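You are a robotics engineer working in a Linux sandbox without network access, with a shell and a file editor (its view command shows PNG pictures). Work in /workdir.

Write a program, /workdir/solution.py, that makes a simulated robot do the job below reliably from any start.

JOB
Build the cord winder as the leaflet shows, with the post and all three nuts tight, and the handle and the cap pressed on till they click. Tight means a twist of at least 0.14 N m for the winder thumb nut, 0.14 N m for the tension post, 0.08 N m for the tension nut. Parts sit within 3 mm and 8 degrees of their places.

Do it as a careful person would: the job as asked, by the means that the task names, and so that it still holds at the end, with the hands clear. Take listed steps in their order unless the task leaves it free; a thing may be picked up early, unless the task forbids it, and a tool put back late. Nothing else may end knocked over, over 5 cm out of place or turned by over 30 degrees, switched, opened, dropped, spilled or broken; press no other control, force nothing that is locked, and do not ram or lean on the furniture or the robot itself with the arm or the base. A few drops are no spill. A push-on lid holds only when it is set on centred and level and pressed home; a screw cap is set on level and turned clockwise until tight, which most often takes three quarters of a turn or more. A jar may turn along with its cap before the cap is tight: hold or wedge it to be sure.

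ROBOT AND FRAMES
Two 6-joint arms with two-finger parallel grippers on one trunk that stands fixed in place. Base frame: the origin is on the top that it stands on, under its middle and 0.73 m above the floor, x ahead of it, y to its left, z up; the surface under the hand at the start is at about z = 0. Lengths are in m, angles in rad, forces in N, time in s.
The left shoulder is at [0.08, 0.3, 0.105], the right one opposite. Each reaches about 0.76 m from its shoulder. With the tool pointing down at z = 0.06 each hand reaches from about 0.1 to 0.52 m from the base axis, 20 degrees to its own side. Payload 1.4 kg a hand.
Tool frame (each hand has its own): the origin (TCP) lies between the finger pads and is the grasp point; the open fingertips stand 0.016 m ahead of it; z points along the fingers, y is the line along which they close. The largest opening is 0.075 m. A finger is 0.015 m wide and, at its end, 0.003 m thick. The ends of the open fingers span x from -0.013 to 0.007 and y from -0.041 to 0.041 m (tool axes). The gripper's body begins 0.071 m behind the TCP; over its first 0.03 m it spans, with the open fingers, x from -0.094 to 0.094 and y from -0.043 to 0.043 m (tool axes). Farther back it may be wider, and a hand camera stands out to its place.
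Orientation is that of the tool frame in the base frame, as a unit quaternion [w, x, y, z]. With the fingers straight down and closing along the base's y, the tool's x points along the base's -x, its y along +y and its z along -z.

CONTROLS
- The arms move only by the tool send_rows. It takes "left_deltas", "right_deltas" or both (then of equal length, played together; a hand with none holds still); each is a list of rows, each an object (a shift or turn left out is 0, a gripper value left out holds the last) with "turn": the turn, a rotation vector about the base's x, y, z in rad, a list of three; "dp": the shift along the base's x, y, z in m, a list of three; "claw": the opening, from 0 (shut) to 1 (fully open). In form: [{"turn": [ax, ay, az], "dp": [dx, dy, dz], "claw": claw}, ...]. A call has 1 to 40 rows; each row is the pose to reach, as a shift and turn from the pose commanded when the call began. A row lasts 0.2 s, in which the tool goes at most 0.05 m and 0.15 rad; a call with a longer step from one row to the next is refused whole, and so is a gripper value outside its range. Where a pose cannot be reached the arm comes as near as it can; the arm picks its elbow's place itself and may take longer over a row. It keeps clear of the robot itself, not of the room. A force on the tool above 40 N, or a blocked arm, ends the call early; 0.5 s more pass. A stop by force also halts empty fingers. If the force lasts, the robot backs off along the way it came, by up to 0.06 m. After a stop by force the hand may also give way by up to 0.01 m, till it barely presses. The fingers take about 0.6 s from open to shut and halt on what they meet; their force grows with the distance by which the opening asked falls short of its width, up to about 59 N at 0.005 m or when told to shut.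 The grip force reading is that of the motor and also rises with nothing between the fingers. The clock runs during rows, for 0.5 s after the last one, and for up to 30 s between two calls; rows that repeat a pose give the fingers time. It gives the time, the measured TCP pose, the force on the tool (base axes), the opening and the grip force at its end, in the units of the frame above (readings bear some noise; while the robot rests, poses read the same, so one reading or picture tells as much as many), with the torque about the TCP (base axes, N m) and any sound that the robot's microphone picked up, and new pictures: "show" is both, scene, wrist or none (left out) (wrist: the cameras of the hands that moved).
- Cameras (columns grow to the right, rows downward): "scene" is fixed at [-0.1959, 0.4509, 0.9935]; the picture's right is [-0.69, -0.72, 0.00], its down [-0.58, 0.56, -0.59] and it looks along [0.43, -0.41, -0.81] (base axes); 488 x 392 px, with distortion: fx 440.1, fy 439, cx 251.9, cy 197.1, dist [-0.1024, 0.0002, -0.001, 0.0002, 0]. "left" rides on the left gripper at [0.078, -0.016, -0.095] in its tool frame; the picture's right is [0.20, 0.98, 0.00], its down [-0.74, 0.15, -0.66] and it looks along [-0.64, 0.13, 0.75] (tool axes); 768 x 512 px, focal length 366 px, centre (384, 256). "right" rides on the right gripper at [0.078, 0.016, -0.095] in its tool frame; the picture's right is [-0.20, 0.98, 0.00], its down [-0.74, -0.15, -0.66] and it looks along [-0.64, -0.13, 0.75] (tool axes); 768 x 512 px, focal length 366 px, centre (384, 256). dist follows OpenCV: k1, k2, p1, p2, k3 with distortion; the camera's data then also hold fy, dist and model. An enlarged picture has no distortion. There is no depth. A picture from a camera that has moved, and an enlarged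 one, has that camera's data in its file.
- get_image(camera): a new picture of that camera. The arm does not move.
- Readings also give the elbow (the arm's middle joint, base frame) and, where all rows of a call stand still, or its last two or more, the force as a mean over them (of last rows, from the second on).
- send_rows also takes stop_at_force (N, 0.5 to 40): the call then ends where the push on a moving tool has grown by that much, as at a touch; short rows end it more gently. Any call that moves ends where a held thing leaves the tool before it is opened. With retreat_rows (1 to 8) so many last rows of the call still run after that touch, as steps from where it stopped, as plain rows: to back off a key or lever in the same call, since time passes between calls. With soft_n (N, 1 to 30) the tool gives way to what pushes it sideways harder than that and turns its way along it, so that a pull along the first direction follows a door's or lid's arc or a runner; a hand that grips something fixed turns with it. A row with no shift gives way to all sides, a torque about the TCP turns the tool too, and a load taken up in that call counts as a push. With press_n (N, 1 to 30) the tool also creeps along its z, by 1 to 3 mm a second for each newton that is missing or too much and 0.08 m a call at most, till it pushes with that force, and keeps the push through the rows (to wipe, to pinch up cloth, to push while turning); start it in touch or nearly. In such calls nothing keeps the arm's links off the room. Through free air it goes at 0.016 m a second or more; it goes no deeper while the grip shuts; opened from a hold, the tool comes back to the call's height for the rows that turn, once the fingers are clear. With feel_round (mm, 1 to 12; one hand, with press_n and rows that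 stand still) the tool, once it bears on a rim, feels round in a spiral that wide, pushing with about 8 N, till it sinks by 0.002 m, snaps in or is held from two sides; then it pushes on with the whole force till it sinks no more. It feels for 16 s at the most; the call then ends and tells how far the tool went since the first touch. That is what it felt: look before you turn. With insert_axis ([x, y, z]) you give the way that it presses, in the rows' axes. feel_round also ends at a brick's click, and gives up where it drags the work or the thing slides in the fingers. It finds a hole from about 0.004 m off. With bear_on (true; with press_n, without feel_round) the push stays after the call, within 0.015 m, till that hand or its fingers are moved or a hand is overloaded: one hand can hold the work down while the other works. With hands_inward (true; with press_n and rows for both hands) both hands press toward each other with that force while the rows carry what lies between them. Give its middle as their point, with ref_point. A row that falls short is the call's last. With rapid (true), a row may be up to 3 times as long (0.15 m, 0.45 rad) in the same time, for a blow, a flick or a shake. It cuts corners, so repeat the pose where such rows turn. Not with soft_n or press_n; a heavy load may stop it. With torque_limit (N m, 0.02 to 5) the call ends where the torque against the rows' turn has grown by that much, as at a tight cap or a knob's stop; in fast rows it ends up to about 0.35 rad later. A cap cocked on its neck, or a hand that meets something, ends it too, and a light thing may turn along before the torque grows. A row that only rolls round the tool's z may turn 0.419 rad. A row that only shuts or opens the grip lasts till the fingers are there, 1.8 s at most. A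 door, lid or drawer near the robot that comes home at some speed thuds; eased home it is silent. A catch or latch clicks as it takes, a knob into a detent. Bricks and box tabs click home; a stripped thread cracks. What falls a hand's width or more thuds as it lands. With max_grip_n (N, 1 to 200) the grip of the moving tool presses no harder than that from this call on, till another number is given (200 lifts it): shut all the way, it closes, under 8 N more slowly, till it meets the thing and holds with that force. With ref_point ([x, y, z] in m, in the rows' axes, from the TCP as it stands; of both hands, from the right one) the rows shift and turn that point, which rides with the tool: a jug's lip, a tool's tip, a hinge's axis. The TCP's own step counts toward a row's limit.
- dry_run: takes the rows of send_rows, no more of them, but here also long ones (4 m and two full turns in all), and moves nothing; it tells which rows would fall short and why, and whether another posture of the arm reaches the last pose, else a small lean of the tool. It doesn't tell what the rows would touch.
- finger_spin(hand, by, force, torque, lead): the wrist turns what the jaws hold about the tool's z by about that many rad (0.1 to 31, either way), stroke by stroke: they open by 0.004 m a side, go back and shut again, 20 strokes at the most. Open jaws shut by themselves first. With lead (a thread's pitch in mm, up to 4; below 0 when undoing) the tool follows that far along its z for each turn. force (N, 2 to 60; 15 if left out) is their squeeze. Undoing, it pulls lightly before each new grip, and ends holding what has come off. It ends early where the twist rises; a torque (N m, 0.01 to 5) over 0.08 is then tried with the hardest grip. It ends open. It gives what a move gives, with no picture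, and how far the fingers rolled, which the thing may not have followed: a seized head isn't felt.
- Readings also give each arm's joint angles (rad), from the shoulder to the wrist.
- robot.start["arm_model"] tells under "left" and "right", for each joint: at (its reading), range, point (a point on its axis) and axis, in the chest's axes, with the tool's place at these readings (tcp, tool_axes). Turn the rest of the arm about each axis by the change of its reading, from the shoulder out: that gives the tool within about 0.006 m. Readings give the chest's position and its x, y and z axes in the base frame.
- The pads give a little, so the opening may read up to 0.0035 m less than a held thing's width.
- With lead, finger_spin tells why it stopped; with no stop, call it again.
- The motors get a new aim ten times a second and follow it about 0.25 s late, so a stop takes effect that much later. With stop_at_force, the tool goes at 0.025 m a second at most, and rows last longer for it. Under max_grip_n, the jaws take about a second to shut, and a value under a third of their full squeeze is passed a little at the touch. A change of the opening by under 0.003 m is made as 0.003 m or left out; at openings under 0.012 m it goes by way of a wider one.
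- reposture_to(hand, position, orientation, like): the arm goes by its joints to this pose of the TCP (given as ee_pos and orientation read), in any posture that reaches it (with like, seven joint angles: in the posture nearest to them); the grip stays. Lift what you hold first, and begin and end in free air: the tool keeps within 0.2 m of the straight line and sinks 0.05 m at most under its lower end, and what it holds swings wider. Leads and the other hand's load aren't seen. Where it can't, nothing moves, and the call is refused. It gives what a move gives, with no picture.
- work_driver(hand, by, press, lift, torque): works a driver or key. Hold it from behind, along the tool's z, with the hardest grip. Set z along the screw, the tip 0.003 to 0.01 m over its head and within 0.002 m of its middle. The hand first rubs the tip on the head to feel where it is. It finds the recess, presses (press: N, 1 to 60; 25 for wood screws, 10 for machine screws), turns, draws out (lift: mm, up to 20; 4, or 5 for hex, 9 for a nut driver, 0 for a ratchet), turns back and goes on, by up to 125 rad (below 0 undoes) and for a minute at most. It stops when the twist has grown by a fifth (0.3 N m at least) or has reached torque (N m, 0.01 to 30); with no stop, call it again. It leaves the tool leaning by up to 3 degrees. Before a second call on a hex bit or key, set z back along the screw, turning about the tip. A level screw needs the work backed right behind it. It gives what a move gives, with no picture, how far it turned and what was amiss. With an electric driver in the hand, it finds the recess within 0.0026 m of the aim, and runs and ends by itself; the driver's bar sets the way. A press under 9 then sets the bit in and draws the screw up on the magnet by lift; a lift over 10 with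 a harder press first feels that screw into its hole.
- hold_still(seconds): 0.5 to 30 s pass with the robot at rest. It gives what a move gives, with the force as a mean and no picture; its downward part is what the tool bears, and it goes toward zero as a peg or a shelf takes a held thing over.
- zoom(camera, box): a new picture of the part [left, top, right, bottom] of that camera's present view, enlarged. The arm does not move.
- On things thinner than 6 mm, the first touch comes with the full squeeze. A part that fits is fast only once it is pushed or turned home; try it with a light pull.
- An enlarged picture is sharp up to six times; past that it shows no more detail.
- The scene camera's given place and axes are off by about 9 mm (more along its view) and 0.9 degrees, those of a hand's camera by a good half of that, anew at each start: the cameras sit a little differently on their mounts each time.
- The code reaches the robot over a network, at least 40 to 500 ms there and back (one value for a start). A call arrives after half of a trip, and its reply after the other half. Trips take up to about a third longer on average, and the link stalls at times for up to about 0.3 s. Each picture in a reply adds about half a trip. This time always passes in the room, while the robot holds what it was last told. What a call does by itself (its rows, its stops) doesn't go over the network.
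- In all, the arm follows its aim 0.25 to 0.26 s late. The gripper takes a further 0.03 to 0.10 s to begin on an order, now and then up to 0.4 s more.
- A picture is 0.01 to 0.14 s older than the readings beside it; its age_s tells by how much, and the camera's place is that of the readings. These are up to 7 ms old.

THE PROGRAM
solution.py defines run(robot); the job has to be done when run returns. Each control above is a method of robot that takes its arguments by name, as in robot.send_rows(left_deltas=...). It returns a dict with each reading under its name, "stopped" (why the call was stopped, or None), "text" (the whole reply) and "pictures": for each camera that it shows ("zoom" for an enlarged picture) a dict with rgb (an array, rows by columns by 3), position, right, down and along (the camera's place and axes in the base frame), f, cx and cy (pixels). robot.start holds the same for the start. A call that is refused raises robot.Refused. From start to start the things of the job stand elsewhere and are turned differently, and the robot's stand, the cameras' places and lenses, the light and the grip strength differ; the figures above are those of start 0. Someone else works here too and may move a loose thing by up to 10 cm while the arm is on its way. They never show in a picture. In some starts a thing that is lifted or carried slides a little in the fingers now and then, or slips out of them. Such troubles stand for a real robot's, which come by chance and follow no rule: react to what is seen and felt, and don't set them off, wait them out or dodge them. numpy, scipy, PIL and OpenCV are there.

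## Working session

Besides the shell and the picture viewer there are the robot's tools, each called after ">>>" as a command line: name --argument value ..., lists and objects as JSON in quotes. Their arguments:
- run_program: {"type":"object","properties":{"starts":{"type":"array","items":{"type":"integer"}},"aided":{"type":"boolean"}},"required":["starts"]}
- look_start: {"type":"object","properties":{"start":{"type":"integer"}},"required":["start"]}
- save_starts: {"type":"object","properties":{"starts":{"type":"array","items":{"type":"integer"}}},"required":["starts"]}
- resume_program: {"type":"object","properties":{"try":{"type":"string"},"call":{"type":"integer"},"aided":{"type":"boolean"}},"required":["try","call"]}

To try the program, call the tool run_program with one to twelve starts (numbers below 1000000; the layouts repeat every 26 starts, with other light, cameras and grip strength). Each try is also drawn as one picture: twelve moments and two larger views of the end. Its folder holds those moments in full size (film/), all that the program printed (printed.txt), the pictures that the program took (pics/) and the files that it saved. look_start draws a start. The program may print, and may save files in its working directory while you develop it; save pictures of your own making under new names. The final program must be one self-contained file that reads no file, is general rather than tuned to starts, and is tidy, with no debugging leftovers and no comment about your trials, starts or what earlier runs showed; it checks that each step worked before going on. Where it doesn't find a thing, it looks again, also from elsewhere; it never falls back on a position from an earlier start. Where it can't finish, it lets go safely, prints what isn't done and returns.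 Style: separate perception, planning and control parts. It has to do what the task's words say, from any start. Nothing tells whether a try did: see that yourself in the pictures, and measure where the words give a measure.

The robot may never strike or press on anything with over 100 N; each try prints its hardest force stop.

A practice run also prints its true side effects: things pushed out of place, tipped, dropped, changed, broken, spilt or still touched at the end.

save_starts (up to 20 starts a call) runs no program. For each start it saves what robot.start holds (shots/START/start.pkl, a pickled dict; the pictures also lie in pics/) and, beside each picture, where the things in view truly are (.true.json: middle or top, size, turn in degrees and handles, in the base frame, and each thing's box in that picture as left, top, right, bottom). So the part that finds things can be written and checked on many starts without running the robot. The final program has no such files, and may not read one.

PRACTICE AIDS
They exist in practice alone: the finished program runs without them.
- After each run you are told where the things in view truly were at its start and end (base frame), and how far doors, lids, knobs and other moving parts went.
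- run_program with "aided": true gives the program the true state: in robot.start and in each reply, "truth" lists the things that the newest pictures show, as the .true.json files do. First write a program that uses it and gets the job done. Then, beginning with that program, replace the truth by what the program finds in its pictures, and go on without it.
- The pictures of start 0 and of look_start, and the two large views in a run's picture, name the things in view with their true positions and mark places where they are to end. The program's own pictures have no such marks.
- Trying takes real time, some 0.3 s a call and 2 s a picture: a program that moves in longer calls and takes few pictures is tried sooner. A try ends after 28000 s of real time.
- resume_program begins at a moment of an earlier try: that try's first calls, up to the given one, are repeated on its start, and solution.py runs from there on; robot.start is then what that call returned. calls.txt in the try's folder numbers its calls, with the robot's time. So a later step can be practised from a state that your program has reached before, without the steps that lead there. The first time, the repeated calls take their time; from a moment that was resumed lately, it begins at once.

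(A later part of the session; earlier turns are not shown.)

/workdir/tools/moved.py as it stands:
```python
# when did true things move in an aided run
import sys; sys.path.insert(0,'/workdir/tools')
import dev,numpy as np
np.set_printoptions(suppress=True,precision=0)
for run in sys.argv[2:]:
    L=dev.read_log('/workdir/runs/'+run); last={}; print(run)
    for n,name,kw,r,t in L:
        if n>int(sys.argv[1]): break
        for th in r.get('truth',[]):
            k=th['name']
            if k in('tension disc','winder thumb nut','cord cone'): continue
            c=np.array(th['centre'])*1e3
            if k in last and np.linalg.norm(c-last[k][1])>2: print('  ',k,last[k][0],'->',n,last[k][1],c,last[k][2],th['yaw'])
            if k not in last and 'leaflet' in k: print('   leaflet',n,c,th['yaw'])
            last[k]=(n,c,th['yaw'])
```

```bash
cd /workdir && python tools/moved.py 900 026_start121; head -c 14000 runs/026_start121/log.txt | cut -c1-190 | tr -s ' '
```

```text
026_start121
   leaflet 0 [534.  98. 133.] -45.0
   reel core 190 -> 191 [ 408. -176.   36.] [ 408. -176.   72.] 158.0 159.0
   reel core 191 -> 192 [ 408. -176.   72.] [ 278. -216.  134.] 159.0 -1.0
   reel core 192 -> 193 [ 278. -216.  134.] [ 282. -214.   56.] -1.0 -20.0
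   reel core 195 -> 196 [ 282. -214.   56.] [ 282. -214.   29.] -20.0 -21.0
   reel core 196 -> 197 [ 282. -214.   29.] [ 281. -215.   22.] -21.0 -21.0
   reel pinion 210 -> 211 [107. -68.  35.] [100. -70.  71.] 52.0 52.0
   reel pinion 211 -> 212 [100. -70.  71.] [ 357. -104.  141.] 52.0 75.0
   reel pinion 214 -> 215 [ 357. -104.  141.] [ 357. -102.  132.] 75.0 75.0
   reel pinion 215 -> 216 [ 357. -102.  132.] [ 358. -102.  135.] 75.0 75.0
   reel pinion 220 -> 221 [ 357. -103.  134.] [ 357. -103.  123.] 75.0 75.0
   reel pinion 223 -> 224 [ 358. -102.  123.] [ 357. -103.  112.] 75.0 75.0
   reel pinion 224 -> 225 [ 357. -103.  112.] [ 358. -103.   51.] 75.0 75.0
   idler gear 241 -> 242 [ 33. 126.  10.] [ 33. 126.  45.] -82.0 -82.0
   idler gear 242 -> 243 [ 33. 126.  45.] [328. -75.  60.] -82.0 -135.0
   idler gear 245 -> 246 [327. -75.  60.] [327. -75.  57.] -135.0 -135.0
   idler gear 248 -> 249 [329. -74.  56.] [328. -75.  47.] -135.0 -135.0
   idler gear 250 -> 251 [329. -74.  47.] [329. -74.  39.] -135.0 -135.0
   tension spring 266 -> 267 [321. -88.  21.] [320. -86.  21.] -65.0 -75.0
   tension spring 272 -> 273 [321. -87.  21.] [317. -84.  21.] -72.0 -91.0
   tension spring 278 -> 279 [318. -85.  21.] [314. -80.  21.] -91.0 -116.0
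   tension spring 283 -> 284 [314. -79.  21.] [318. -86.  21.] -116.0 -93.0
   tension spring 284 -> 285 [318. -86.  21.] [314. -79.  21.] -93.0 -126.0
   idler gear 306 -> 307 [330. -75.  38.] [329. -75.  41.] -156.0 -159.0
   idler gear 314 -> 315 [330. -75.  38.] [329. -74.  42.] -152.0 -164.0
   idler gear 315 -> 316 [329. -74.  42.] [329. -74.  39.] -164.0 -164.0
   idler gear 322 -> 323 [330. -74.  38.] [329. -74.  42.] -148.0 -168.0
   idler gear 323 -> 324 [329. -74.  42.] [329. -75.  38.] -168.0 -168.0
   tension spring 329 -> 330 [314. -81.  21.] [316. -84.  21.] -122.0 -111.0
   idler gear 331 -> 332 [329. -75.  41.] [329. -75.  38.] -144.0 -144.0
   idler gear 332 -> 333 [329. -75.  38.] [330. -75.  42.] -144.0 -172.0
   idler gear 333 -> 334 [330. -75.  42.] [329. -75.  38.] -172.0 -172.0
   tension spring 336 -> 337 [316. -83.  21.] [318. -87.  21.] -111.0 -97.0
   idler gear 341 -> 342 [330. -75.  38.] [329. -75.  41.] -140.0 -176.0
   idler gear 364 -> 365 [330. -74.  38.] [329. -74.  41.] -177.0 179.0
   idler gear 365 -> 366 [329. -74.  41.] [329. -75.  38.] 179.0 179.0
   idler gear 370 -> 371 [330. -74.  38.] [329. -74.  41.] -173.0 175.0
   idler gear 371 -> 372 [329. -74.  41.] [329. -74.  38.] 175.0 175.0
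   idler gear 375 -> 376 [329. -74.  38.] [329. -74.  41.] -169.0 -169.0
   idler gear 378 -> 379 [329. -75.  41.] [330. -74.  38.] -169.0 -169.0
   tension spring 380 -> 381 [319. -88.  21.] [316. -84.  21.] -93.0 -108.0
   tension spring 382 -> 383 [316. -84.  21.] [320. -88.  21.] -108.0 -88.0
   idler gear 383 -> 384 [329. -74.  38.] [329. -75.  41.] -165.0 168.0
   idler gear 384 -> 385 [329. -75.  41.] [329. -75.  38.] 168.0 167.0
   tension spring 387 -> 388 [319. -88.  21.] [322. -91.  21.] -88.0 -79.0
   idler gear 391 -> 392 [330. -74.  38.] [329. -75.  41.] -160.0 164.0
   idler gear 392 -> 393 [329. -75.  41.] [329. -75.  38.] 164.0 164.0
   idler gear 418 -> 419 [329. -74.  40.] [329. -75.  38.] 156.0 156.0
   idler gear 421 -> 422 [329. -74.  40.] [329. -75.  38.] 164.0 164.0
   idler gear 422 -> 423 [329. -75.  38.] [329. -74.  41.] 164.0 153.0
   idler gear 423 -> 424 [329. -74.  41.] [329. -74.  38.] 153.0 152.0
   idler gear 427 -> 428 [329. -74.  40.] [329. -75.  38.] 168.0 168.0
   idler gear 428 -> 429 [329. -75.  38.] [329. -74.  41.] 168.0 148.0
   idler gear 435 -> 436 [329. -74.  38.] [329. -74.  42.] 172.0 144.0
   idler gear 436 -> 437 [329. -74.  42.] [329. -75.  38.] 144.0 144.0
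   tension spring 438 -> 439 [322. -91.  21.] [325. -92.  21.] -85.0 -77.0
   idler gear 441 -> 442 [329. -74.  38.] [329. -74.  41.] 176.0 140.0
   idler gear 442 -> 443 [329. -74.  41.] [329. -74.  38.] 140.0 140.0
   idler gear 467 -> 468 [329. -74.  38.] [329. -74.  41.] 138.0 138.0
   idler gear 470 -> 471 [329. -74.  38.] [329. -74.  42.] 138.0 135.0
   idler gear 477 -> 478 [329. -75.  40.] [329. -74.  38.] 142.0 142.0
   idler gear 478 -> 479 [329. -74.  38.] [329. -75.  42.] 142.0 131.0
   idler gear 479 -> 480 [329. -75.  42.] [329. -75.  39.] 131.0 130.0
   idler gear 485 -> 486 [329. -74.  40.] [329. -75.  38.] 146.0 146.0
   idler gear 486 -> 487 [329. -75.  38.] [329. -74.  42.] 146.0 126.0
   idler gear 489 -> 490 [329. -74.  40.] [329. -75.  38.] 126.0 126.0
   idler gear 493 -> 494 [329. -74.  38.] [329. -74.  42.] 150.0 122.0
   tension spring 493 -> 494 [328. -93.  21.] [326. -94.  21.] -77.0 -82.0
   idler gear 494 -> 495 [329. -74.  42.] [329. -75.  38.] 122.0 122.0
   idler gear 502 -> 503 [329. -74.  40.] [329. -75.  38.] 154.0 154.0
   idler gear 503 -> 504 [329. -75.  38.] [329. -74.  42.] 154.0 118.0
   idler gear 530 -> 531 [329. -74.  38.] [329. -74.  41.] 119.0 119.0
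   idler gear 533 -> 534 [329. -74.  38.] [329. -74.  42.] 118.0 114.0
   idler gear 534 -> 535 [329. -74.  42.] [329. -74.  39.] 114.0 114.0
   idler gear 537 -> 538 [329. -74.  38.] [329. -74.  41.] 122.0 122.0
   idler gear 538 -> 539 [329. -74.  41.] [329. -74.  38.] 122.0 123.0
   idler gear 539 -> 540 [329. -74.  38.] [329. -74.  42.] 123.0 111.0
   idler gear 540 -> 541 [329. -74.  42.] [329. -74.  39.] 111.0 110.0
   idler gear 545 -> 546 [329. -74.  41.] [329. -74.  38.] 126.0 127.0
   idler gear 546 -> 547 [329. -74.  38.] [329. -74.  42.] 127.0 106.0
   idler gear 547 -> 548 [329. -74.  42.] [329. -74.  39.] 106.0 106.0
   idler gear 552 -> 553 [329. -75.  38.] [329. -74.  42.] 130.0 102.0
   idler gear 555 -> 556 [329. -75.  40.] [329. -74.  38.] 103.0 102.0
   tension spring 556 -> 557 [328. -96.  21.] [331. -97.  21.] -87.0 -84.0
   idler gear 559 -> 560 [329. -74.  41.] [329. -74.  38.] 134.0 134.0
   idler gear 560 -> 561 [329. -74.  38.] [329. -74.  42.] 134.0 98.0
   idler gear 561 -> 562 [329. -74.  42.] [329. -74.  38.] 98.0 98.0
   idler gear 584 -> 585 [329. -74.  40.] [329. -74.  37.] 98.0 98.0
   idler gear 587 -> 588 [329. -74.  40.] [329. -74.  37.] 94.0 94.0
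   idler gear 591 -> 592 [329. -74.  37.] [329. -74.  41.] 102.0 91.0
   idler gear 592 -> 593 [329. -74.  41.] [329. -74.  38.] 91.0 90.0
   idler gear 594 -> 595 [329. -74.  36.] [328. -74.  39.] 90.0 106.0
   idler gear 596 -> 597 [328. -74.  39.] [329. -74.  37.] 106.0 106.0
   idler gear 597 -> 598 [329. -74.  37.] [329. -74.  41.] 106.0 87.0
   idler gear 598 -> 599 [329. -74.  41.] [329. -74.  38.] 87.0 86.0
   tension spring 600 -> 601 [332. -98.  21.] [335. -98.  21.] -87.0 -82.0
   idler gear 602 -> 603 [329. -74.  40.] [329. -74.  36.] 110.0 110.0
   idler gear 603 -> 604 [329. -74.  36.] [329. -74.  41.] 110.0 82.0
   idler gear 606 -> 607 [329. -74.  39.] [329. -74.  36.] 82.0 82.0
   idler gear 609 -> 610 [328. -74.  39.] [329. -74.  36.] 114.0 114.0
   idler gear 610 -> 611 [329. -74.  36.] [329. -74.  41.] 114.0 78.0
   idler gear 611 -> 612 [329. -74.  41.] [329. -74.  38.] 78.0 78.0
   idler gear 633 -> 634 [329. -74.  36.] [329. -74.  40.] 79.0 79.0
   idler gear 636 -> 637 [329. -74.  36.] [329. -74.  41.] 79.0 76.0
   idler gear 637 -> 638 [329. -74.  41.] [329. -74.  37.] 76.0 76.0
   idler gear 642 -> 643 [329. -74.  36.] [328. -74.  41.] 84.0 72.0
   idler gear 643 -> 644 [328. -74.  41.] [329. -74.  37.] 72.0 72.0
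   idler gear 645 -> 646 [329. -74.  36.] [328. -74.  38.] 72.0 88.0
   idler gear 647 -> 648 [328. -74.  40.] [329. -74.  36.] 88.0 88.0
   idler gear 648 -> 649 [329. -74.  36.] [328. -74.  41.] 88.0 68.0
   idler gear 649 -> 650 [328. -74.  41.] [329. -74.  38.] 68.0 68.0
   idler gear 656 -> 657 [329. -74.  36.] [329. -74.  41.] 92.0 64.0
   idler gear 657 -> 658 [329. -74.  41.] [329. -74.  37.] 64.0 64.0
   idler gear 663 -> 664 [328. -74.  38.] [329. -74.  36.] 96.0 96.0
   idler gear 664 -> 665 [329. -74.  36.] [329. -74.  41.] 96.0 61.0
   idler gear 666 -> 667 [329. -74.  39.] [329. -74.  36.] 60.0 60.0
   idler gear 686 -> 687 [329. -74.  36.] [329. -74.  39.] 61.0 61.0
   idler gear 689 -> 690 [329. -74.  36.] [329. -74.  39.] 61.0 57.0
   idler gear 690 -> 691 [329. -74.  39.] [329. -74.  36.] 57.0 57.0
   idler gear 693 -> 694 [329. -74.  36.] [329. -74.  39.] 63.0 64.0
   idler gear 698 -> 699 [329. -74.  39.] [329. -74.  36.] 64.0 65.0
   idler gear 699 -> 700 [329. -74.  36.] [329. -74.  40.] 65.0 53.0
   idler gear 701 -> 702 [329. -74.  39.] [329. -74.  36.] 53.0 52.0
   idler gear 703 -> 704 [329. -74.  37.] [329. -74.  40.] 69.0 69.0
   idler gear 704 -> 705 [329. -74.  40.] [329. -74.  36.] 69.0 69.0
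   idler gear 705 -> 706 [329. -74.  36.] [329. -74.  40.] 69.0 49.0
   idler gear 712 -> 713 [329. -74.  36.] [329. -74.  40.] 73.0 45.0
   idler gear 713 -> 714 [329. -74.  40.] [329. -74.  37.] 45.0 44.0
   idler gear 717 -> 718 [329. -74.  36.] [329. -74.  39.] 46.0 49.0
   idler gear 722 -> 723 [329. -74.  39.] [329. -74.  36.] 49.0 49.0
   idler gear 723 -> 724 [329. -74.  36.] [329. -74.  40.] 49.0 14.0
   idler gear 724 -> 725 [329. -74.  40.] [329. -74.  37.] 14.0 13.0
   idler gear 749 -> 750 [329. -74.  36.] [329. -74.  40.] 14.0 14.0
   idler gear 752 -> 753 [329. -74.  36.] [329. -74.  40.] 14.0 10.0
   idler gear 753 -> 754 [329. -74.  40.] [329. -74.  36.] 10.0 10.0
   idler gear 760 -> 761 [329. -74.  36.] [329. -74.  39.] 6.0 5.0
   idler gear 762 -> 763 [329. -74.  39.] [329. -74.  36.] 5.0 5.0
   idler gear 767 -> 768 [329. -74.  39.] [329. -74.  36.] 20.0 20.0
   idler gear 768 -> 769 [329. -74.  36.] [329. -74.  41.] 20.0 0.0
   idler gear 769 -> 770 [329. -74.  41.] [329. -74.  36.] 0.0 0.0
   idler gear 771 -> 772 [329. -74.  35.] [329. -74.  38.] -1.0 23.0
   idler gear 775 -> 776 [329. -74.  36.] [329. -74.  41.] 23.0 -5.0
   idler gear 776 -> 777 [329. -74.  41.] [329. -74.  38.] -5.0 -5.0
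   idler gear 778 -> 779 [329. -74.  38.] [329. -74.  35.] -5.0 -5.0
   idler gear 779 -> 780 [329. -74.  35.] [329. -74.  38.] -5.0 27.0
   idler gear 781 -> 782 [328. -74.  38.] [329. -74.  36.] 27.0 27.0
   idler gear 782 -> 783 [329. -74.  36.] [329. -74.  41.] 27.0 -9.0
   idler gear 783 -> 784 [329. -74.  41.] [329. -74.  38.] -9.0 -9.0
   idler gear 805 -> 806 [329. -74.  34.] [329. -74.  37.] -9.0 -9.0
   idler gear 806 -> 807 [329. -74.  37.] [329. -74.  40.] -9.0 -9.0
   idler gear 807 -> 808 [329. -74.  40.] [329. -74.  34.] -9.0 -9.0
   idler gear 808 -> 809 [329. -74.  34.] [329. -74.  39.] -9.0 -13.0
   idler gear 810 -> 811 [329. -74.  40.] [329. -74.  34.] -13.0 -13.0
   idler gear 812 -> 813 [329. -74.  34.] [329. -74.  41.] -5.0 -5.0
   idler gear 813 -> 814 [329. -74.  41.] [329. -74.  34.] -5.0 -5.0
   idler gear 814 -> 815 [329. -74.  34.] [328. -74.  40.] -5.0 -17.0
   idler gear 816 -> 817 [329. -74.  39.] [329. -74.  34.] -17.0 -17.0
   idler gear 817 -> 818 [329. -74.  34.] [329. -75.  37.] -17.0 -10.0
   idler gear 818 -> 819 [329. -75.  37.] [329. -74.  40.] -10.0 -9.0
   idler gear 823 -> 824 [329. -74.  40.] [329. -74.  36.] -9.0 -9.0
   idler gear 824 -> 825 [329. -74.  36.] [329. -74.  41.] -9.0 -29.0
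   idler gear 825 -> 826 [329. -74.  41.] [329. -74.  37.] -29.0 -29.0
   idler gear 830 -> 831 [329. -74.  37.] [329. -74.  34.] -29.0 -29.0
   idler gear 831 -> 832 [329. -74.  34.] [328. -75.  38.] -29.0 -5.0
   tension spring 831 -> 832 [ 337. -104.   21.] [ 338. -106.   21.] -111.0 -133.0
   idler gear 832 -> 833 [328. -75.  38.] [329. -74.  40.] -5.0 -5.0
   idler gear 837 -> 838 [329. -74.  40.] [329. -74.  34.] -5.0 -5.0
   idler gear 838 -> 839 [329. -74.  34.] [329. -74.  41.] -5.0 -33.0
   idler gear 839 -> 840 [329. -74.  41.] [329. -74.  38.] -33.0 -33.0
   idler gear 844 -> 845 [329. -74.  38.] [329. -74.  34.] -33.0 -33.0
   idler gear 845 -> 846 [329. -74.  34.] [329. -74.  38.] -33.0 -1.0
   idler gear 851 -> 852 [329. -74.  40.] [329. -74.  33.] -1.0 -1.0
   idler gear 854 -> 855 [329. -74.  33.] [329. -74.  26.] -1.0 -3.0
   crank wheel 868 -> 869 [ 186. -134.   31.] [ 186. -130.   67.] -96.0 -96.0
   crank wheel 869 -> 870 [ 186. -130.   67.] [277. -22. 104.] -96.0 -45.0
   crank wheel 872 -> 873 [277. -22. 104.] [276. -23.  99.] -45.0 -45.0
   crank wheel 878 -> 879 [277. -23.  98.] [277. -24.  88.] -45.0 -45.0
   crank wheel 883 -> 884 [277. -23.  88.] [279. -24.  78.] -45.0 -45.0
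   crank wheel 884 -> 885 [279. -24.  78.] [278. -24.  61.] -45.0 -45.0
   crank wheel 885 -> 886 [278. -24.  61.] [278. -24.  58.] -45.0 -45.0
   crank wheel 887 -> 888 [278. -24.  58.] [278. -25.  49.] -45.0 -45.0
   crank wheel 888 -> 889 [278. -25.  49.] [278. -24.  47.] -45.0 -45.0
 14 board sup 0.65 vis 0.92 True [ 9.4 10.8 6.4 2.1 -1.5 -0.1]
 14 board sup 0.92 vis 0.06 True [ 2.8 -0.1 0.4 0.1 0.3 0.1]
 14 board sup 0.64 vis 0.68 True [-2.1 2. -2.5 -0.6 1. 0.2]
 14 board sup 0.90 vis 0.06 True [ 5. -0.7 1.6 0. -0.3 -0. ]
 17 board sup 0.79 vis 0.99 True [-3.8 -1.5 -3.5 -0.8 0.5 0.3]
 19 board sup 0.69 vis 0.98 True [-4.7 0.1 -4.9 0.1 0.2 0. ]
 22 board sup 0.69 vis 0.96 True [-0.5 3. -0.2 0.1 0.6 -0.1]
 24 board sup 0.73 vis 0.98 True [ 2. -1.3 -0.7 -0.1 -0.2 -0.1]
 27 board sup 0.71 vis 1.00 True [ 0.8 -2. 0.2 -0.4 -0.4 -0. ]
 29 board sup 0.70 vis 1.00 True [-0.6 -1.3 1. 0.1 -0. -0.3]
 38 board sup 0.65 vis 0.90 True [-3.9 -2.9 0.8 -1.2 2.9 -0.8]
 38 board sup 0.61 vis 0.79 True [-6.4 6.1 -4.1 0.1 0.5 -0.1]
 38 board sup 0.49 vis 0.80 True [-1.1 3.6 -3.7 0.8 1. 0. ]
 38 board sup 0.00 vis 0.00 True [-0.3 -4.4 3.6 -0.5 -0.3 -0.3]
 38 board sup 0.49 vis 0.80 True [-1.1 3.6 -3.7 0.8 1. 0. ]
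 38 board sup 0.00 vis 0.00 True [-0.3 -4.4 3.6 -0.5 -0.3 -0.3]
 40 board sup 0.73 vis 0.97 True [ 0.2 -0.2 2.2 -0.2 0.5 0.1]
 43 board sup 0.66 vis 0.95 True [ 3. -1.5 -0.1 0. -0.2 -0.2]
 46 board sup 0.67 vis 0.91 True [ 0.7 -2.3 -0.8 -0.4 0.5 -0.2]
 48 board sup 0.59 vis 1.00 True [ 1.4 -1.4 -0.1 0. -0.1 0. ]
 50 board sup 0.58 vis 0.91 True [ 0.5 -0.3 -0.34 -0.27 0.05 0.14]
 53 board sup 0.59 vis 1.00 True [-0.3 0.2 -1.8 0.1 0.4 0.1]
 56 board sup 0.00 vis 0.00 True [-0. 0. -0. -0. -0. 0.]
 56 board sup 0.79 vis 0.81 False [ 0.31 -0.37 -0.7 0.12 -0.17 -0.09]
 58 board sup 0.00 vis 0.00 True [ 0. 0. 0. 0. 0. -0.]
 58 board sup 0.68 vis 0.86 False [ 0.4 -0.9 1. 0.1 -0.1 -0. ]
 61 board sup 0.00 vis 0.00 True [-0. 0. -0. -0. -0. -0.]
 61 board sup 0.70 vis 0.88 False [-0.25 0.15 -0.31 0.1 -0.07 0.18]
 63 board sup 0.00 vis 0.00 True [ 0. 0. -0. -0. 0. -0.]
 63 board sup 0.68 vis 0.75 False [-0.9 -0.8 -1.6 -0.1 0.4 -0. ]
 63 search 0 ['pinion', 'handle', 'gear', 'core', 'nut', 'disc', 'nut', 'guide', 'cap', 'wheel', 'flange', 'post', 'spring', 'flange'] interest 377.4
 66 board sup 0.69 vis 0.91 True [ 0.93 0.04 0.18 0. -0.13 0.09]
 66 board sup 0.77 vis 0.90 False [ 0.81 -0.1 0.53 0.1 -0.04 0.13]
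 67 found crank wheel [ 184.8 -137.8 31.1] tilt 0 sup 0.73 vis 1.00 [0.89 0.95 0. ] rest
 68 found drive flange [ 692.7 -350.8 5.6] tilt 0 sup 0.67 vis 0.78 [0.77 0.97 0. ] rest
 68 riddle [ 720.1 -314.6 11.3] ['disc', 'spring', 'guide'] 1015
 69 found top flange [ 691.9 -175.5 5.6] tilt 0 sup 0.89 vis 1.00 [0.9 1. 0. ] rest
 70 found tension post [ 566.2 -439.9 9. ] tilt 90 sup 0.40 vis 1.00 [0.65 0.93 0. ] rest
 71 found tension disc [ 490.6 -286.7 19.7] tilt 0 sup 0.62 vis 1.00 [0.69 0.97 0. ] rest
 72 found tension disc [ 535.5 -333.6 23.7] tilt 179 sup 0.67 vis 1.00 [0.7 1. 0. ] rest
 73 found thumb nut [524.4 -86. 6.8] tilt 0 sup 0.57 vis 1.00 [0.8 1. 0. ] rest
 74 found reel core [ 406.9 -183.4 35.8] tilt 0 sup 0.76 vis 0.74 [0.51 0.85 0.06] rest
 75 riddle [ 366.4 -269. 8.2] ['nut'] 330
 76 reject tension spring [320.4 -93.8 21. ] tilt 0 sup 0.44 vis 1.00 [0.91 0.41 0. ] rest
 76 reject tension spring [320.2 -91.4 20.8] tilt 20 sup 0.65 vis 0.98 [0.9 0.24 0.08] lean
 76 riddle [318.5 -93.5 7.3] ['spring'] 77
 76 search 1 ['pinion', 'handle', 'gear', 'nut', 'nut', 'guide', 'cap', 'spring'] interest 306.4
 79 board sup 0.81 vis 0.17 True [-0.47 0.09 0.13 0.1 0.09 0.04]
 79 board sup 0.79 vis 0.71 False [ 0.21 0.21 -0.19 0.15 -0.06 0.11]
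 80 reject drive flange [ 381.1 -195. 48.5] tilt 92 sup 0.68 vis 0.91 [0.16 0.9 0.03] rest
 80 reject thumb nut [ 380.8 -190.7 25.6] tilt 90 sup 0.46 vis 0.92 [0.3 0.65 0.04] rest
 80 riddle [ 396.8 -207.4 12.3] ['nut', 'spring'] 1441
 81 found thumb nut [ 370.6 -269. 6.8] tilt 0 sup 0.54 vis 1.00 [0.8 1. 0. ] rest
 82 reject tension nut [ 350.9 -322.3 6.1] tilt 1 sup 0.66 vis 1.00 [0.2 1. 0. ] rest
 82 found idler cap [ 357.7 -320.6 22.9] tilt 178 sup 0.51 vis 1.00 [0.7 1. 0. ] rest
 83 found cord guide [ 661.4 -297.6 41.1] tilt 0 sup 0.99 vis 0.83 [0.74 0.94 0. ] rest
 84 riddle [ 322. -135.4 12.4] ['spring'] 320
 84 search 2 ['pinion', 'handle', 'gear', 'nut', 'spring'] interest 259.6
 86 board sup 0.78 vis 0.22 True [ 0.92 0.69 0.14 -0.06 -0.05 -0.08]
 86 board sup 0.00 vis 0.00 False [ 0. -0. -0. -0. -0. -0.]
 87 found idler gear [ 37.2 126.7 9.8] tilt 0 sup 0.76 vis 1.00 [0.8 1. 0. ] rest
 88 found crank handle [157.8 156.5 9.4] tilt 90 sup 0.61 vis 1.00 [0.99 1. 0. ] rest
 89 riddle [113.1 -61.8 14.8] ['pinion', 'nut'] 632
 89 search 3 ['pinion', 'spring', 'nut'] interest 230.6
 91 board sup 0.00 vis 0.00 True [ 0. 0. -0. 0. 0. 0.]
 91 board sup 0.00 vis 0.00 False [ 0. 0. -0. 0. -0. -0.]
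 92 riddle [108.4 -57.7 15.1] ['pinion', 'nut'] 1141
 93 riddle [169.3 370.6 7.8] ['spring'] 1602
 93 search 4 ['pinion', 'spring', 'nut'] interest 207.7
 95 board sup 0.00 vis 0.00 True [ 0. 0. -0. -0. -0. -0.]
 95 board sup 0.92 vis 0.33 False [ 1. 0.4 -0.1 -0.8 0.4 -0.1]
 96 riddle [ 353.1 -328.6 8.2] ['nut'] 220
 97 riddle [ 536.3 -440.5 7.3] ['spring'] 56
 97 search 5 ['pinion', 'spring', 'nut'] interest 183.6
 99 board sup 0.00 vis 0.00 True [-0. 0. -0. 0. 0. 0.]
 99 board sup 0.64 vis 0.62 False [-0.94 0.41 -0.21 -0.05 0.09 -0.09]
 99 search 6 ['pinion', 'spring', 'nut'] interest 167.2
 101 board sup 0.83 vis 0.47 True [-0.56 -0.22 0.24 -0.02 0.03 -0.04]
 101 board sup 0.00 vis 0.00 False [ 0. -0. -0. -0. -0. 0.]
 102 found reel pinion [105.2 -68.9 34.7] tilt 0 sup 0.69 vis 1.00 [0.7 1. 0. ] rest
 103 riddle [ -32.3 -220.3 14.4] ['spring'] 1590
 104 reject tension post [ -10.6 -280.4 22.4] tilt 93 sup 0.41 vis 0.77 [0.79 0. 0.63] rest
 104 riddle [ 0.7 -269.7 12.4] ['spring'] 326
 104 search 7 ['spring', 'nut'] interest 167.2
 106 board sup 0.00 vis 0.00 True [-0. 0. -0. -0. 0. -0.]
 106 board sup 0.79 vis 0.47 False [ 1.6 0.4 0.7 0.1 -0.5 -0. ]
 107 riddle [ 424.8 -422.5 7.3] ['spring'] 129
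 108 riddle [ 570.3 -378.6 8.5] ['spring'] 33
 108 search 8 ['spring', 'nut'] interest 167.2
 111 board sup 0.00 vis 0.00 True [-0. 0. -0. -0. -0. -0.]
 111 board sup 0.00 vis 0.00 False [-0. 0. -0. -0. 0. -0.]
 111 search 9 ['spring', 'nut'] interest 139.7
 114 board sup 0.69 vis 0.64 True [ 0.6 1.2 -0.2 0.1 0. 0. ]
 114 board sup 0.86 vis 0.31 False [-0.64 -0.36 -0.84 0.02 -0.05 0.04]
 115 reject tension nut [ 350.6 -321.5 6.4] tilt 1 sup 0.74 vis 0.81 [0.82 0.53 0. ] rest
 115 reject idler cap [ 347.2 -315.8 24.7] tilt 90 sup 0.53 vis 0.95 [0.4 0.2 0.04] rest
 115 reject tension nut [ 350.6 -321.4 6.4] tilt 1 sup 0.74 vis 0.81 [0.82 0.54 0. ] lean
 115 riddle [ 346.5 -319.9 8. ] ['nut'] 394
 116 reject tension spring [320.2 -93. 20.9] tilt 0 sup 0.45 vis 1.00 [0.97 0.37 0. ] rest
 116 reject tension spring [322.1 -91.7 22.2] tilt 23 sup 0.64 vis 1.00 [0.96 0.15 0.11] lean
 116 riddle [321.9 -93. 7.3] ['spring'] 72
 116 search 10 ['spring', 'nut'] interest 139.7
 118 board sup 0.89 vis 0.33 True [ 0.2 0.3 -1.1 -0.1 0.1 -0. ]
 118 board sup 0.79 vis 0.30 False [-0.6 -0.53 -0.7 -0.09 0.2 0.01]
 119 reject tension nut [ 350.2 -323.1 6.2] tilt 0 sup 0.56 vis 0.77 [0.75 0.39 0. ] rest
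 119 reject idler cap [ 346.6 -320.8 18.4] tilt 178 sup 0.52 vis 0.82 [0.2 0.39 0. ] rest
 119 riddle [ 344.3 -323.3 8. ] ['nut'] 235
 119 search 11 ['spring', 'nut'] interest 139.7
 121 board sup 0.00 vis 0.00 True [ 0. 0. -0. 0. 0. -0.]
 121 board sup 0.00 vis 0.00 False [-0. 0. -0. -0. -0. 0.]
 121 search 12 ['spring', 'nut'] interest 121.9
 123 board sup 0.90 vis 0.25 True [ 0.96 0.88 -0.25 0.02 -0.1 0.05]
 123 board sup 0.70 vis 0.62 False [ 0.37 0.34 0.35 0.1 -0.13 0.07]
 124 reject idler cap [ 349.1 -317.8 17.8] tilt 178 sup 0.65 vis 0.75 [0.25 0.28 0. ] rest
 124 reject tension nut [ 350.1 -320.2 12. ] tilt 14 sup 0.53 vis 0.72 [0.77 0.3 0. ] lean
 124 riddle [ 344.2 -319.9 8. ] ['nut'] 181
 124 search 13 ['spring', 'nut'] interest 121.9
 126 board sup 0.67 vis 0.47 True [ 1.8 0.5 -0.2 -0.1 -0.1 -0.1]
 126 board sup 0.78 vis 0.09 False [ 1.6 0.4 0.8 -0.1 -0.2 0.1]
 127 reject tension nut [ 351.5 -322.6 6.3] tilt 1 sup 0.69 vis 0.75 [0.79 0.43 0. ] rest
 127 reject idler cap [ 348.1 -317.8 15.1] tilt 176 sup 0.54 vis 0.81 [0.48 0.41 0. ] rest
 127 reject tension nut [ 351.5 -322.6 6.4] tilt 1 sup 0.67 vis 0.76 [0.79 0.43 0. ] lean
 127 riddle [ 345.8 -321.5 8. ] ['nut'] 322
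 128 reject tension spring [321.2 -93.6 21. ] tilt 0 sup 0.51 vis 1.00 [0.97 0.24 0. ] rest
 128 reject tension spring [321.6 -93.2 25.4] tilt 36 sup 0.48 vis 1.00 [0.96 0. 0.09] lean
 128 riddle [322.2 -93.4 7.3] ['spring'] 55
 128 search 14 ['spring', 'nut'] interest 121.9
 130 board sup 0.43 vis 0.06 True [ 0.49 -0.56 0.2 -0.04 -0.07 -0.13]
 130 board sup 0.00 vis 0.00 False [ 0. -0. -0. -0. -0. 0.]
 131 found idler cap [213.3 286. 8.4] tilt 0 sup 0.77 vis 1.00 [0.8 1. 0. ] rest
 131 search 15 ['spring', 'nut'] interest 107.0
 134 board sup 0.00 vis 0.00 True [ 0. 0. -0. -0. -0. -0.]
 134 board sup 0.00 vis 0.00 False [ 0. 0. -0. 0. -0. 0.]
 134 search 16 ['spring', 'nut'] interest 107.0
 137 board sup 0.00 vis 0.00 True [ 0. 0. -0. 0. -0. 0.]
 137 board sup 0.97 vis 0.21 False [-0.16 -0.23 0.07 0.02 -0.01 0.02]
 137 search 17 ['spring', 'nut'] interest 107.0
 140 board sup 0.77 vis 0.63 True [ 0.26 0.6 0.13 -0.04 0.06 0.05]
 140 board sup 0.00 vis 0.00 False [ 0. -0. -0. 0. 0. -0.]
 141 reject idler cap [ 349.9 -317. 21.7] tilt 178 sup 0.64 vis 0.72 [0.35 0.19 0. ] rest
 141 riddle [ 344.5 -319. 8. ] ['nut'] 180
 142 reject tension spring [320.1 -93.4 21. ] tilt 0 sup 0.46 vis 1.00 [1. 0.1 0. ] rest
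 142 riddle [323.1 -94.5 8.5] ['spring'] 21
 142 search 18 ['spring', 'nut'] interest 93.6
 144 board sup 0.52 vis 0.19 True [ 0.69 0.04 0.76 -0.12 -0.19 -0.03]
 144 board sup 0.00 vis 0.00 False [-0. -0. 0. -0. -0. 0.]
 144 riddle [-162.7 262.1 8.5] ['spring'] 73
 144 search 19 ['spring', 'nut'] interest 93.6
 147 board sup 0.85 vis 0.04 True [ 0.06 0.05 -0.01 0.02 0.01 -0.01]
 147 board sup 0.57 vis 0.42 False [ 0.5 0.1 -2.7 0.1 0.4 -0.2]
 147 riddle [ 336.5 -319.2 11.4] ['nut'] 358
 147 search 20 ['spring', 'nut'] interest 93.6
 150 board sup 0.00 vis 0.00 True [ 0. 0. 0. -0. -0. -0.]
 150 board sup 0.57 vis 0.39 False [-1. -0.7 -0.4 0.1 -0.1 -0.1]
 150 search 21 ['spring', 'nut'] interest 84.2
 153 board sup 0.66 vis 0.22 True [ 0.23 0.08 -0.41 0.11 0.28 -0.11]
 153 board sup 0.73 vis 0.77 False [ 1.2 -0.1 -0.7 -0.2 0.1 0.1]
 153 gone idler cap [ 357.7 -320.6 22.9]
 154 found tension nut [ 350.5 -323.4 6.1] tilt 0 sup 0.63 vis 1.00 [0.8 1. 0. ] rest
 154 riddle [ 817.7 -167.3 8.5] ['spring'] 173
 155 riddle [ 580.3 -371. 8.5] ['spring'] 26
 155 search 22 ['spring'] interest 84.2
 157 board sup 0.64 vis 0.54 True [ 0.2 -0.3 -1. -0.1 -0. -0. ]
 157 board sup 0.62 vis 0.83 False [-0.26 -0.93 -0.38 -0.05 -0.08 -0.06]
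 157 riddle [308.8 -76.7 12.4] ['spring'] 176
 158 riddle [ 574.8 -371. 8.5] ['spring'] 36
 158 search 23 ['spring'] interest 84.2
 161 board sup 0.61 vis 0.30 True [ 0.08 -0.81 0.29 -0.03 -0.18 0.03]
 161 board sup 0.79 vis 0.94 False [-0.2 -0.72 0.88 -0.12 -0.31 -0.05]
 161 search 24 ['spring'] interest 74.1
 164 board sup 0.00 vis 0.00 True [ 0. -0. -0. -0. -0. -0.]
 164 board sup 0.00 vis 0.00 False [ 0. -0. -0. 0. -0. -0.]
 165 riddle [-288.2 52.2 14.4] ['spring'] 746
 166 riddle [-164. -112.7 7.3] ['spring'] 70
 167 riddle [-330.4 78.6 8.5] ['spring'] 20
 167 search 25 ['spring'] interest 74.1
 170 board sup 0.00 vis 0.00 True [ 0. -0. 0. -0. 0. 0.]
 170 board sup 0.72 vis 0.39 False [-0.89 0.51 0.79 -0.08 0.03 -0.24]
 170 search 26 ['spring'] interest 74.1
 172 board sup 0.00 vis 0.00 True [ 0. -0. 0. -0. -0. 0.]
 172 board sup 0.81 vis 0.26 False [ 0.25 0.55 -0.12 -0.12 0.2 -0.11]
 172 search 27 ['spring'] interest 70.4
 175 board sup 0.00 vis 0.00 True [ 0. -0. -0. 0. -0. 0.]
 175 board sup 0.00 vis 0.00 False [ 0. -0. -0. 0. 0. -0.]
 175 search 28 ['spring'] interest 70.4
 178 board sup 0.00 vis 0.00 True [ 0. 0. 0. -0. 0. 0.]
 178 board sup 0.00 vis 0.00 False [ 0. 0. 0. 0. -0. 0.]
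 178 search 29 ['spring'] interest 70.4
 180 board sup 0.00 vis 0.00 True [ 0. 0. -0. -0. 0. 0.]
 180 board sup 0.00 vis 0.00 False [ 0. 0. -0. -0. -0. -0.]
 180 surveyed; missing ['tension spring'] 15 cpu 65
 180 STEP reel pinion t 432 cpu 65
 182 board sup 0.76 vis 0.26 True [ 0.08 0.75 0.01 0.04 -0.04 0.09]
 182 board sup 0.76 vis 0.84 False [ 0. 1. 0.1 0. -0.1 0.2]
 183 riddle [ 364.1 -178.2 11.4] ['spring'] 456
 184 inspect reel core right [ 406.9 -183.4 35.8] 0/z14/0.79/1.00 90/z14/0.48/0.30 90/z14/0.29/-0.05 90/z14/0.28/-0.11 lead 0.45
 184 aside reel core right 0
 186 board sup 0.73 vis 0.80 True [ 0.01 -0.23 0.85 -0.13 -0.08 -0.12]
 186 board sup 0.70 vis 0.16 False [ 0.6 -0.12 0.22 -0.06 -0.1 -0.02]
 187 refit sup 0.81 [-0.3 -0.2 1.4] doubt 1.4
 189 touch below 26.1 None [-0.3 0.2 0.1]
 190 closed gap 32.6 of 34.0 [0.88 0.8 0.17] [-1.3 -1.6 1.1]
 195 load sup 0.71 [ 0.5 -0.3 1. 0. 0. -1.1]
 203 board sup 0.64 vis 0.30 True [ 0.8 1.5 0.8 -0.1 -0.1 0. ]
 203 board sup 0.00 vis 0.00 False [ 0. 0. 0. 0. 0. -0.]
 204 inspect reel pinion right [105.2 -68.9 34.7] 0/z0/0.62/1.00 99/z0/0.25/-0.24 91/z2/0.24/-0.33 180/z0
```

View /workdir/runs/026_start121/film.png

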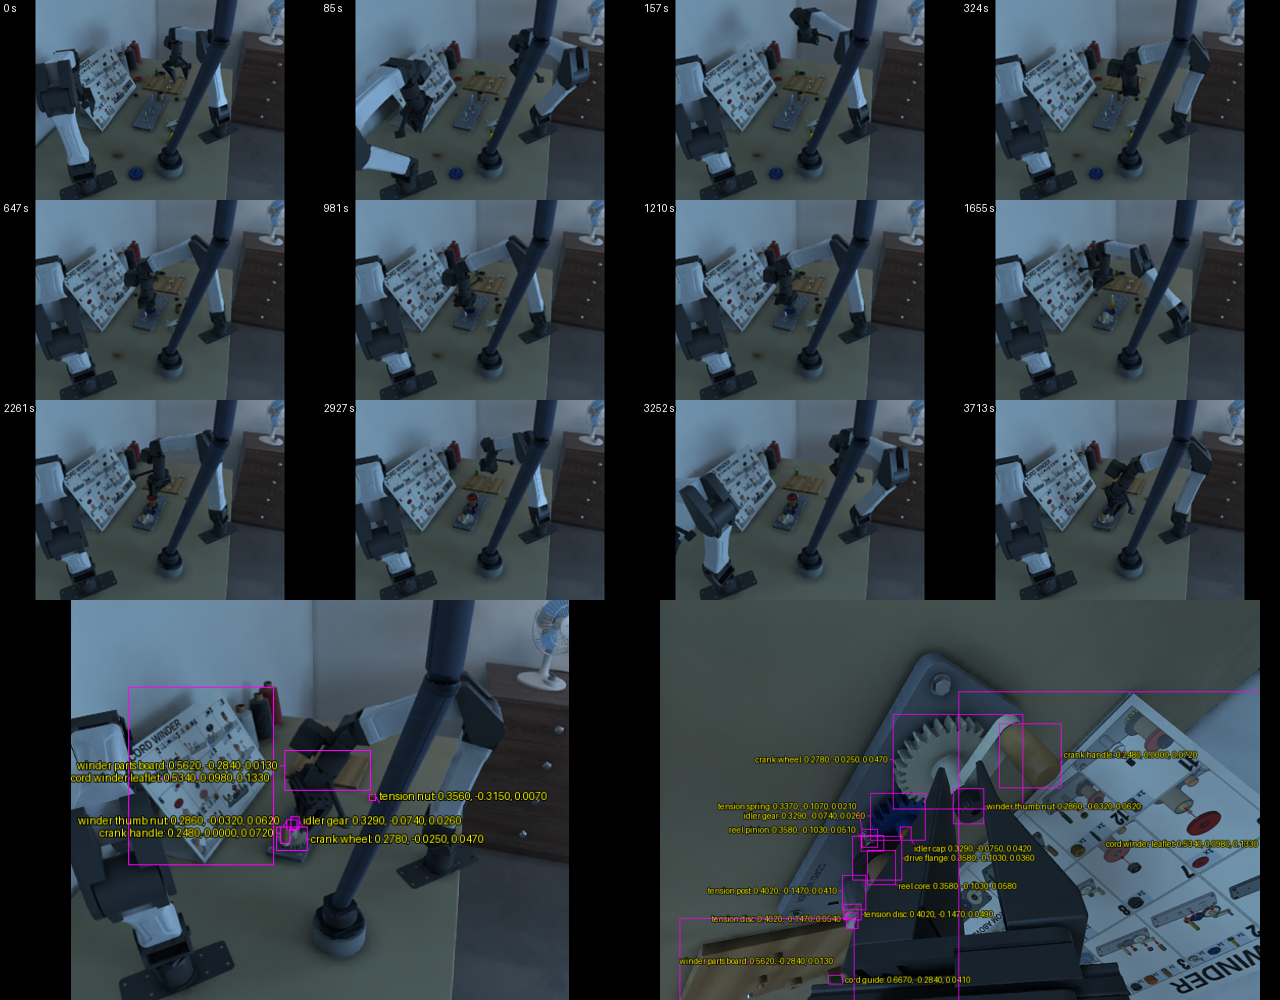

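```bash
cd /workdir && cat src/i_survey.py
```

```text
class Survey:
    """Keeps the things in the room in step with what the cameras show, and searches for missing parts."""

    POINTS = lattice(np.arange(-0.15, 0.85, 0.03), np.arange(-0.9, 0.8, 0.03), [5 * MM])

    def __init__(self, rig, stand, views):
        self.rig, self.room, self.stand = rig, rig.room, stand
        self.bare = self.tabletop = np.zeros(SEARCH_GRID.shape, bool)
        self.mounted, self.riddles, self.last_known, self.just_gone, self.doubted = set(), [], {}, set(), None
        for view in views:
            self.chart(Scan(view))
        self.seek_board(views)

    def loose(self, kind=None):
        """The parts that are not on the plate's spindles, or those of one kind."""
        return [thing for thing in self.room.things if thing.kind and kind in (None, thing.kind) and thing not in self.mounted]

    def missing(self):
        known = [thing.kind for thing in self.room.things if thing is not self.doubted]
        return {kind for kind in KIT if known.count(kind) < KIT.count(kind)}

    def forget(self, part):
        self.last_known[part.kind] = part.middle
        self.just_gone.add(part.kind)
        self.mounted.discard(part)
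        if part in self.room.things:
            self.room.things.remove(part)

    def lost_near(self, kind, point):
        """Whether a part of a kind is missing that was last known to be over a point."""
        return kind in self.missing() and kind in self.last_known and np.linalg.norm((self.last_known[kind] - point)[:2]) < 15 * MM

    def seek_board(self, views):
        place = None if self.room.of_shape(BOARD) else find_board(views)
        if place is not None:
            self.room.put(BOARD, place)
            self.rig.calibration.guess(BOARD, place)

    def chart(self, scan):
        """Note where the table is bare, and from that how far it reaches and where the cones stand."""
        near = SEARCH_GRID.distance_to(scan.view.camera[:3, 3]) < 1.6 * scan.view.camera[2, 3]
        self.bare = self.bare | grown(scan.view.from_above(scan.table.astype(np.float32), SEARCH_GRID) > 0.9, -1) & near
        if grown(self.bare, -2).any():
            self.tabletop = tabletop_of(self.bare)
            under_arms = np.any([SEARCH_GRID.distance_to(arm.kinematics.origin) < 0.16 for arm in self.rig.arms.values()], axis=0)
            self.room.put(CONE, *possible_cones(self.stand, grown(self.bare, 1) | under_arms, self.tabletop))

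    def notice(self, arm, view):
        """Forget the parts that a view shows to be gone, and find those that are missing. Gives the scan."""
        self.seek_board([view])
        self.rig.sight_marks(view)
        scan = Scan(view)
        self.chart(scan)
        for part in self.loose():
            if scan.lacks(part, self.rig.room_of(arm).without(part).things):
                DEV.say('  gone', part.kind.name, part.middle * 1e3)  #DEV
                self.forget(part)
        if self.missing():
            scan.compare(self.rig.room_of(arm).things, self.tabletop)
        blobs = blobs_of(scan.strange)
        while blobs and self.missing():
            blob = blobs.pop(0) & scan.strange
            part = self.identify(arm, scan, blob)
            if part:
                self.admit(part)
                scan.explain(part)
                blobs[:0] = blobs_of(grown(grown(blob & scan.strange, -2), 2))
        return scan

    def identify(self, arm, scan, blob):
        """The part that a patch of a view shows, or None; a patch that may be a missing part is kept as a riddle."""
        view, leads = scan.view, scan.leads(blob)
        wanted = {kind: point for kind, point in leads.items() if kind in self.missing() and self.may_hold_part(point[None])[0]}
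        if not wanted:
            return None
        point = np.mean(list(leads.values()), axis=0)
        direction = unit(view.camera[:3, 3] - point)
        if scan.distance(point) < 0.5 and direction[2] > 0.45:
            radius = max(np.linalg.norm(at - point) + 1.3 * kind.mesh.size for kind, at in leads.items()) + 10 * MM
            picture = arm.enlarged(view, point, radius)
            whole = not (grown(blob, 3) & scan.hand).any() and view.picture.contains(view.pixels(point), 30)
            for guesses, choice in [(resting_guesses, leads), (leaning_guesses, wanted)][:1 + whole]:
                for part, support in likely_parts(view, picture, choice, self.room.things, guesses):
                    DEV.found(scan, part, guesses, self.is_new(part))  #DEV
                    if scan.bears_out(part, support) and self.is_new(part):
                        return part
        DEV.say('  riddle', point * 1e3, [k.name.split()[-1] for k in wanted], int(blob.sum() / (scan.scale(point) * MM) ** 2))  #DEV
        self.riddles.append((point, set(wanted), direction))
        return None

    def is_new(self, part):
        """Whether a part is neither known already nor stuck in something else."""
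        others = Room(thing for thing in self.room.things if thing.kind or thing.mesh in (TRUNK_FOOT, SHOULDER))
        known = any(np.linalg.norm(other.middle - part.middle) < 0.9 * part.mesh.size for other in self.loose(part.kind))
        return not known and not others.fills(part)

    def admit(self, part):
        """Take in a part that has been found; smaller ones that would be stuck in it were mistaken."""
        for other in self.loose():
            if other.mesh.size < part.mesh.size and Room([part]).fills(other):
                self.forget(other)
        self.room.things.append(part)

    def may_hold_part(self, points):
        """Which of the points lie on the open table and within reach."""
        reach = np.min([np.linalg.norm(points - arm.kinematics.origin, axis=1) for arm in self.rig.arms.values()], 0)
        tall = Room(self.room.of_shape(SHOULDER, TRUNK_FOOT, LEAFLET, BEHIND_LEAFLET))
        return (reach < 0.8) & (tall.gaps(points, 0.0, MM) > 0) & grown(self.tabletop, 20)[SEARCH_GRID.index(points)]

    def outlooks(self, arm):
        """High postures over the table, and how well each of them shows each of the survey's points."""
        q = self.rig.postures[arm.side][:3000]
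        hands = arm.model.hand(q)[:, :3, 3]
        q = q[self.tabletop[SEARCH_GRID.index(hands)] & (hands[:, 2] > 0.11)]
        shown = [np.clip(sharpness(self.rig.last_view[arm.side], batch, self.POINTS) * 4 - 2.7, 0, 1).astype(np.float16)
                 for batch in np.array_split(q, 30)]
        return q, np.vstack(shown)

    def interest(self, near):
        """How likely a missing part is at each of the survey's points."""
        cells = SEARCH_GRID.index(self.POINTS)
        likely = np.where(self.tabletop[cells], np.where(grown(self.bare, -1)[cells], 0.15, 1.0), 0.3)
        if near is not None:
            likely = 0.01 * likely + 2 * np.exp(-(np.linalg.norm((self.POINTS - near)[:, :2], axis=1) / 0.11) ** 2)
        return self.may_hold_part(self.POINTS) * likely

    def look_about(self, outlooks, interest):
        """Take the view that shows most of what is of interest, and lose interest in what it showed."""
        gains = {arm: shown.astype(np.float32) @ interest * (1.3 if arm is self.rig.working else 1) for arm, (_, shown) in outlooks.items()}
        for arm in sorted(gains, key=lambda arm: -gains[arm].max(initial=0)):
            q, shown = outlooks[arm]
            route = first_reachable(self.rig.body(arm, Rig.NARROW), arm.q, q[np.argsort(-gains[arm])[:400]])
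            if route:
                self.rig.use(arm)
                arm.move(route, claw=Rig.NARROW)
                scan = self.notice(arm, self.rig.look(arm))
                plain = scan.view.from_above(np.float32(~scan.hidden(self.rig.room_of(arm).things)), SEARCH_GRID)
                interest *= 1 - shown[np.abs(q - route[-1]).sum(1).argmin()] * (0.3 + 0.6 * plain[SEARCH_GRID.index(self.POINTS)])
                return

    def solve_riddle(self, kinds, visited):
        """Look closely at the patch that was most often taken for one of the kinds. Tells whether there was one."""
        def beside(point, riddles):
            return [riddle for riddle in riddles if np.linalg.norm((riddle[0] - point)[:2]) < 25 * MM]

        riddles = [riddle for riddle in self.riddles if riddle[1] & kinds and len(beside(riddle[0], visited)) < 2
                   and not any(part.kind in riddle[1] and np.linalg.norm(part.middle - riddle[0]) < part.mesh.size for part in self.loose())]
        if not riddles:
            return False
        point = max(riddles, key=lambda riddle: min(len(beside(riddle[0], riddles)), 4) - 5 * len(beside(riddle[0], visited)))[0]
        self.riddles = [riddle for riddle in self.riddles if np.linalg.norm((riddle[0] - point)[:2]) >= 25 * MM]
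        avoid = [direction for _, _, direction in beside(point, visited)]
        try:
            arm, view = self.rig.look_at(point, 45 * MM, avoid)
        except OutOfSight:
            return False
        visited.append((point, kinds, unit(view.camera[:3, 3] - point)))
        self.notice(arm, view)
        return True

    def search(self, kinds, near=None, views=30):
        """Look about till none of the kinds is missing, beginning near a point if one is given."""
        outlooks = {arm: self.outlooks(arm) for arm in self.rig.arms.values()}
        interest, visited = self.interest(near), []
        for count in range(views):
            wanted = set(kinds) & self.missing()
            if not wanted:
                break
            DEV.say(' search', count, [k.name.split()[-1] for k in wanted], 'interest %.1f' % interest.sum())  #DEV
            if count < (6 if near is None else 0) or count % 3 == 2 or not self.solve_riddle(wanted, visited):
                self.look_about(outlooks, interest)

    def track_down(self):
        """Search near where they were for the parts that have lately gone."""
        while self.just_gone:
            kind = self.just_gone.pop()
            if kind in self.missing():
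                self.search([kind], self.last_known[kind], 9)

    def question(self, part):
        """Search for one more part of the same kind; if there is one, the first was mistaken."""
        self.doubted = part
        try:
            self.search([part.kind], views=14)
        finally:
            self.doubted = None
        if sum(thing.kind is part.kind for thing in self.room.things) > KIT.count(part.kind):
            self.forget(part)

    def inspect(self, part):
        """Look closely at a loose part to learn just how it lies. Tells whether it is there."""
        kind, poll, avoid = part.kind, Poll(part.kind), []
        for _ in range(4):
            lying = kind.blind and abs(part.pose[2, 2]) < 0.5
            try:
                arm, view = self.rig.look_at(part.middle, part.mesh.size, avoid, part.pose[:3, 2] if lying else None)
            except OutOfSight:
                break
            avoid.append(unit(view.camera[:3, 3] - part.middle))
            self.notice(arm, view)
            if part not in self.room.things:
                return False
            picture, others = arm.enlarged(view, part.middle, part.mesh.size + 16 * MM), self.room.without(part).things
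            fits = search_part(view, picture, kind, part.middle, 16 * MM, others)
            if not fits or fits[0].support < 0.45 or at_rest(view, kind, view.camera @ fits[0].pose, others) is None:
                fits += search_part(view, picture, kind, part.middle, 12 * MM, others, leaning_guesses)
            fits = sorted((fit for fit in fits if fit.visible > 0.5), key=lambda fit: -fit.evidence)
            unsure = fits and kind.blind and abs(bore_contrast(picture, kind, fits[0].pose)[1]) < 0.3
            poll.add(view, fits, 0.1 if unsure else 1.0)
            DEV.inspected(view, part, fits, poll)  #DEV
            if poll.votes:
                part.pose, lead = poll.result()
                if lead > 0.12:
                    return True
        if sum(weight for _, weight in poll.votes) < 0.15:
            self.forget(part)
        return part in self.room.things
```

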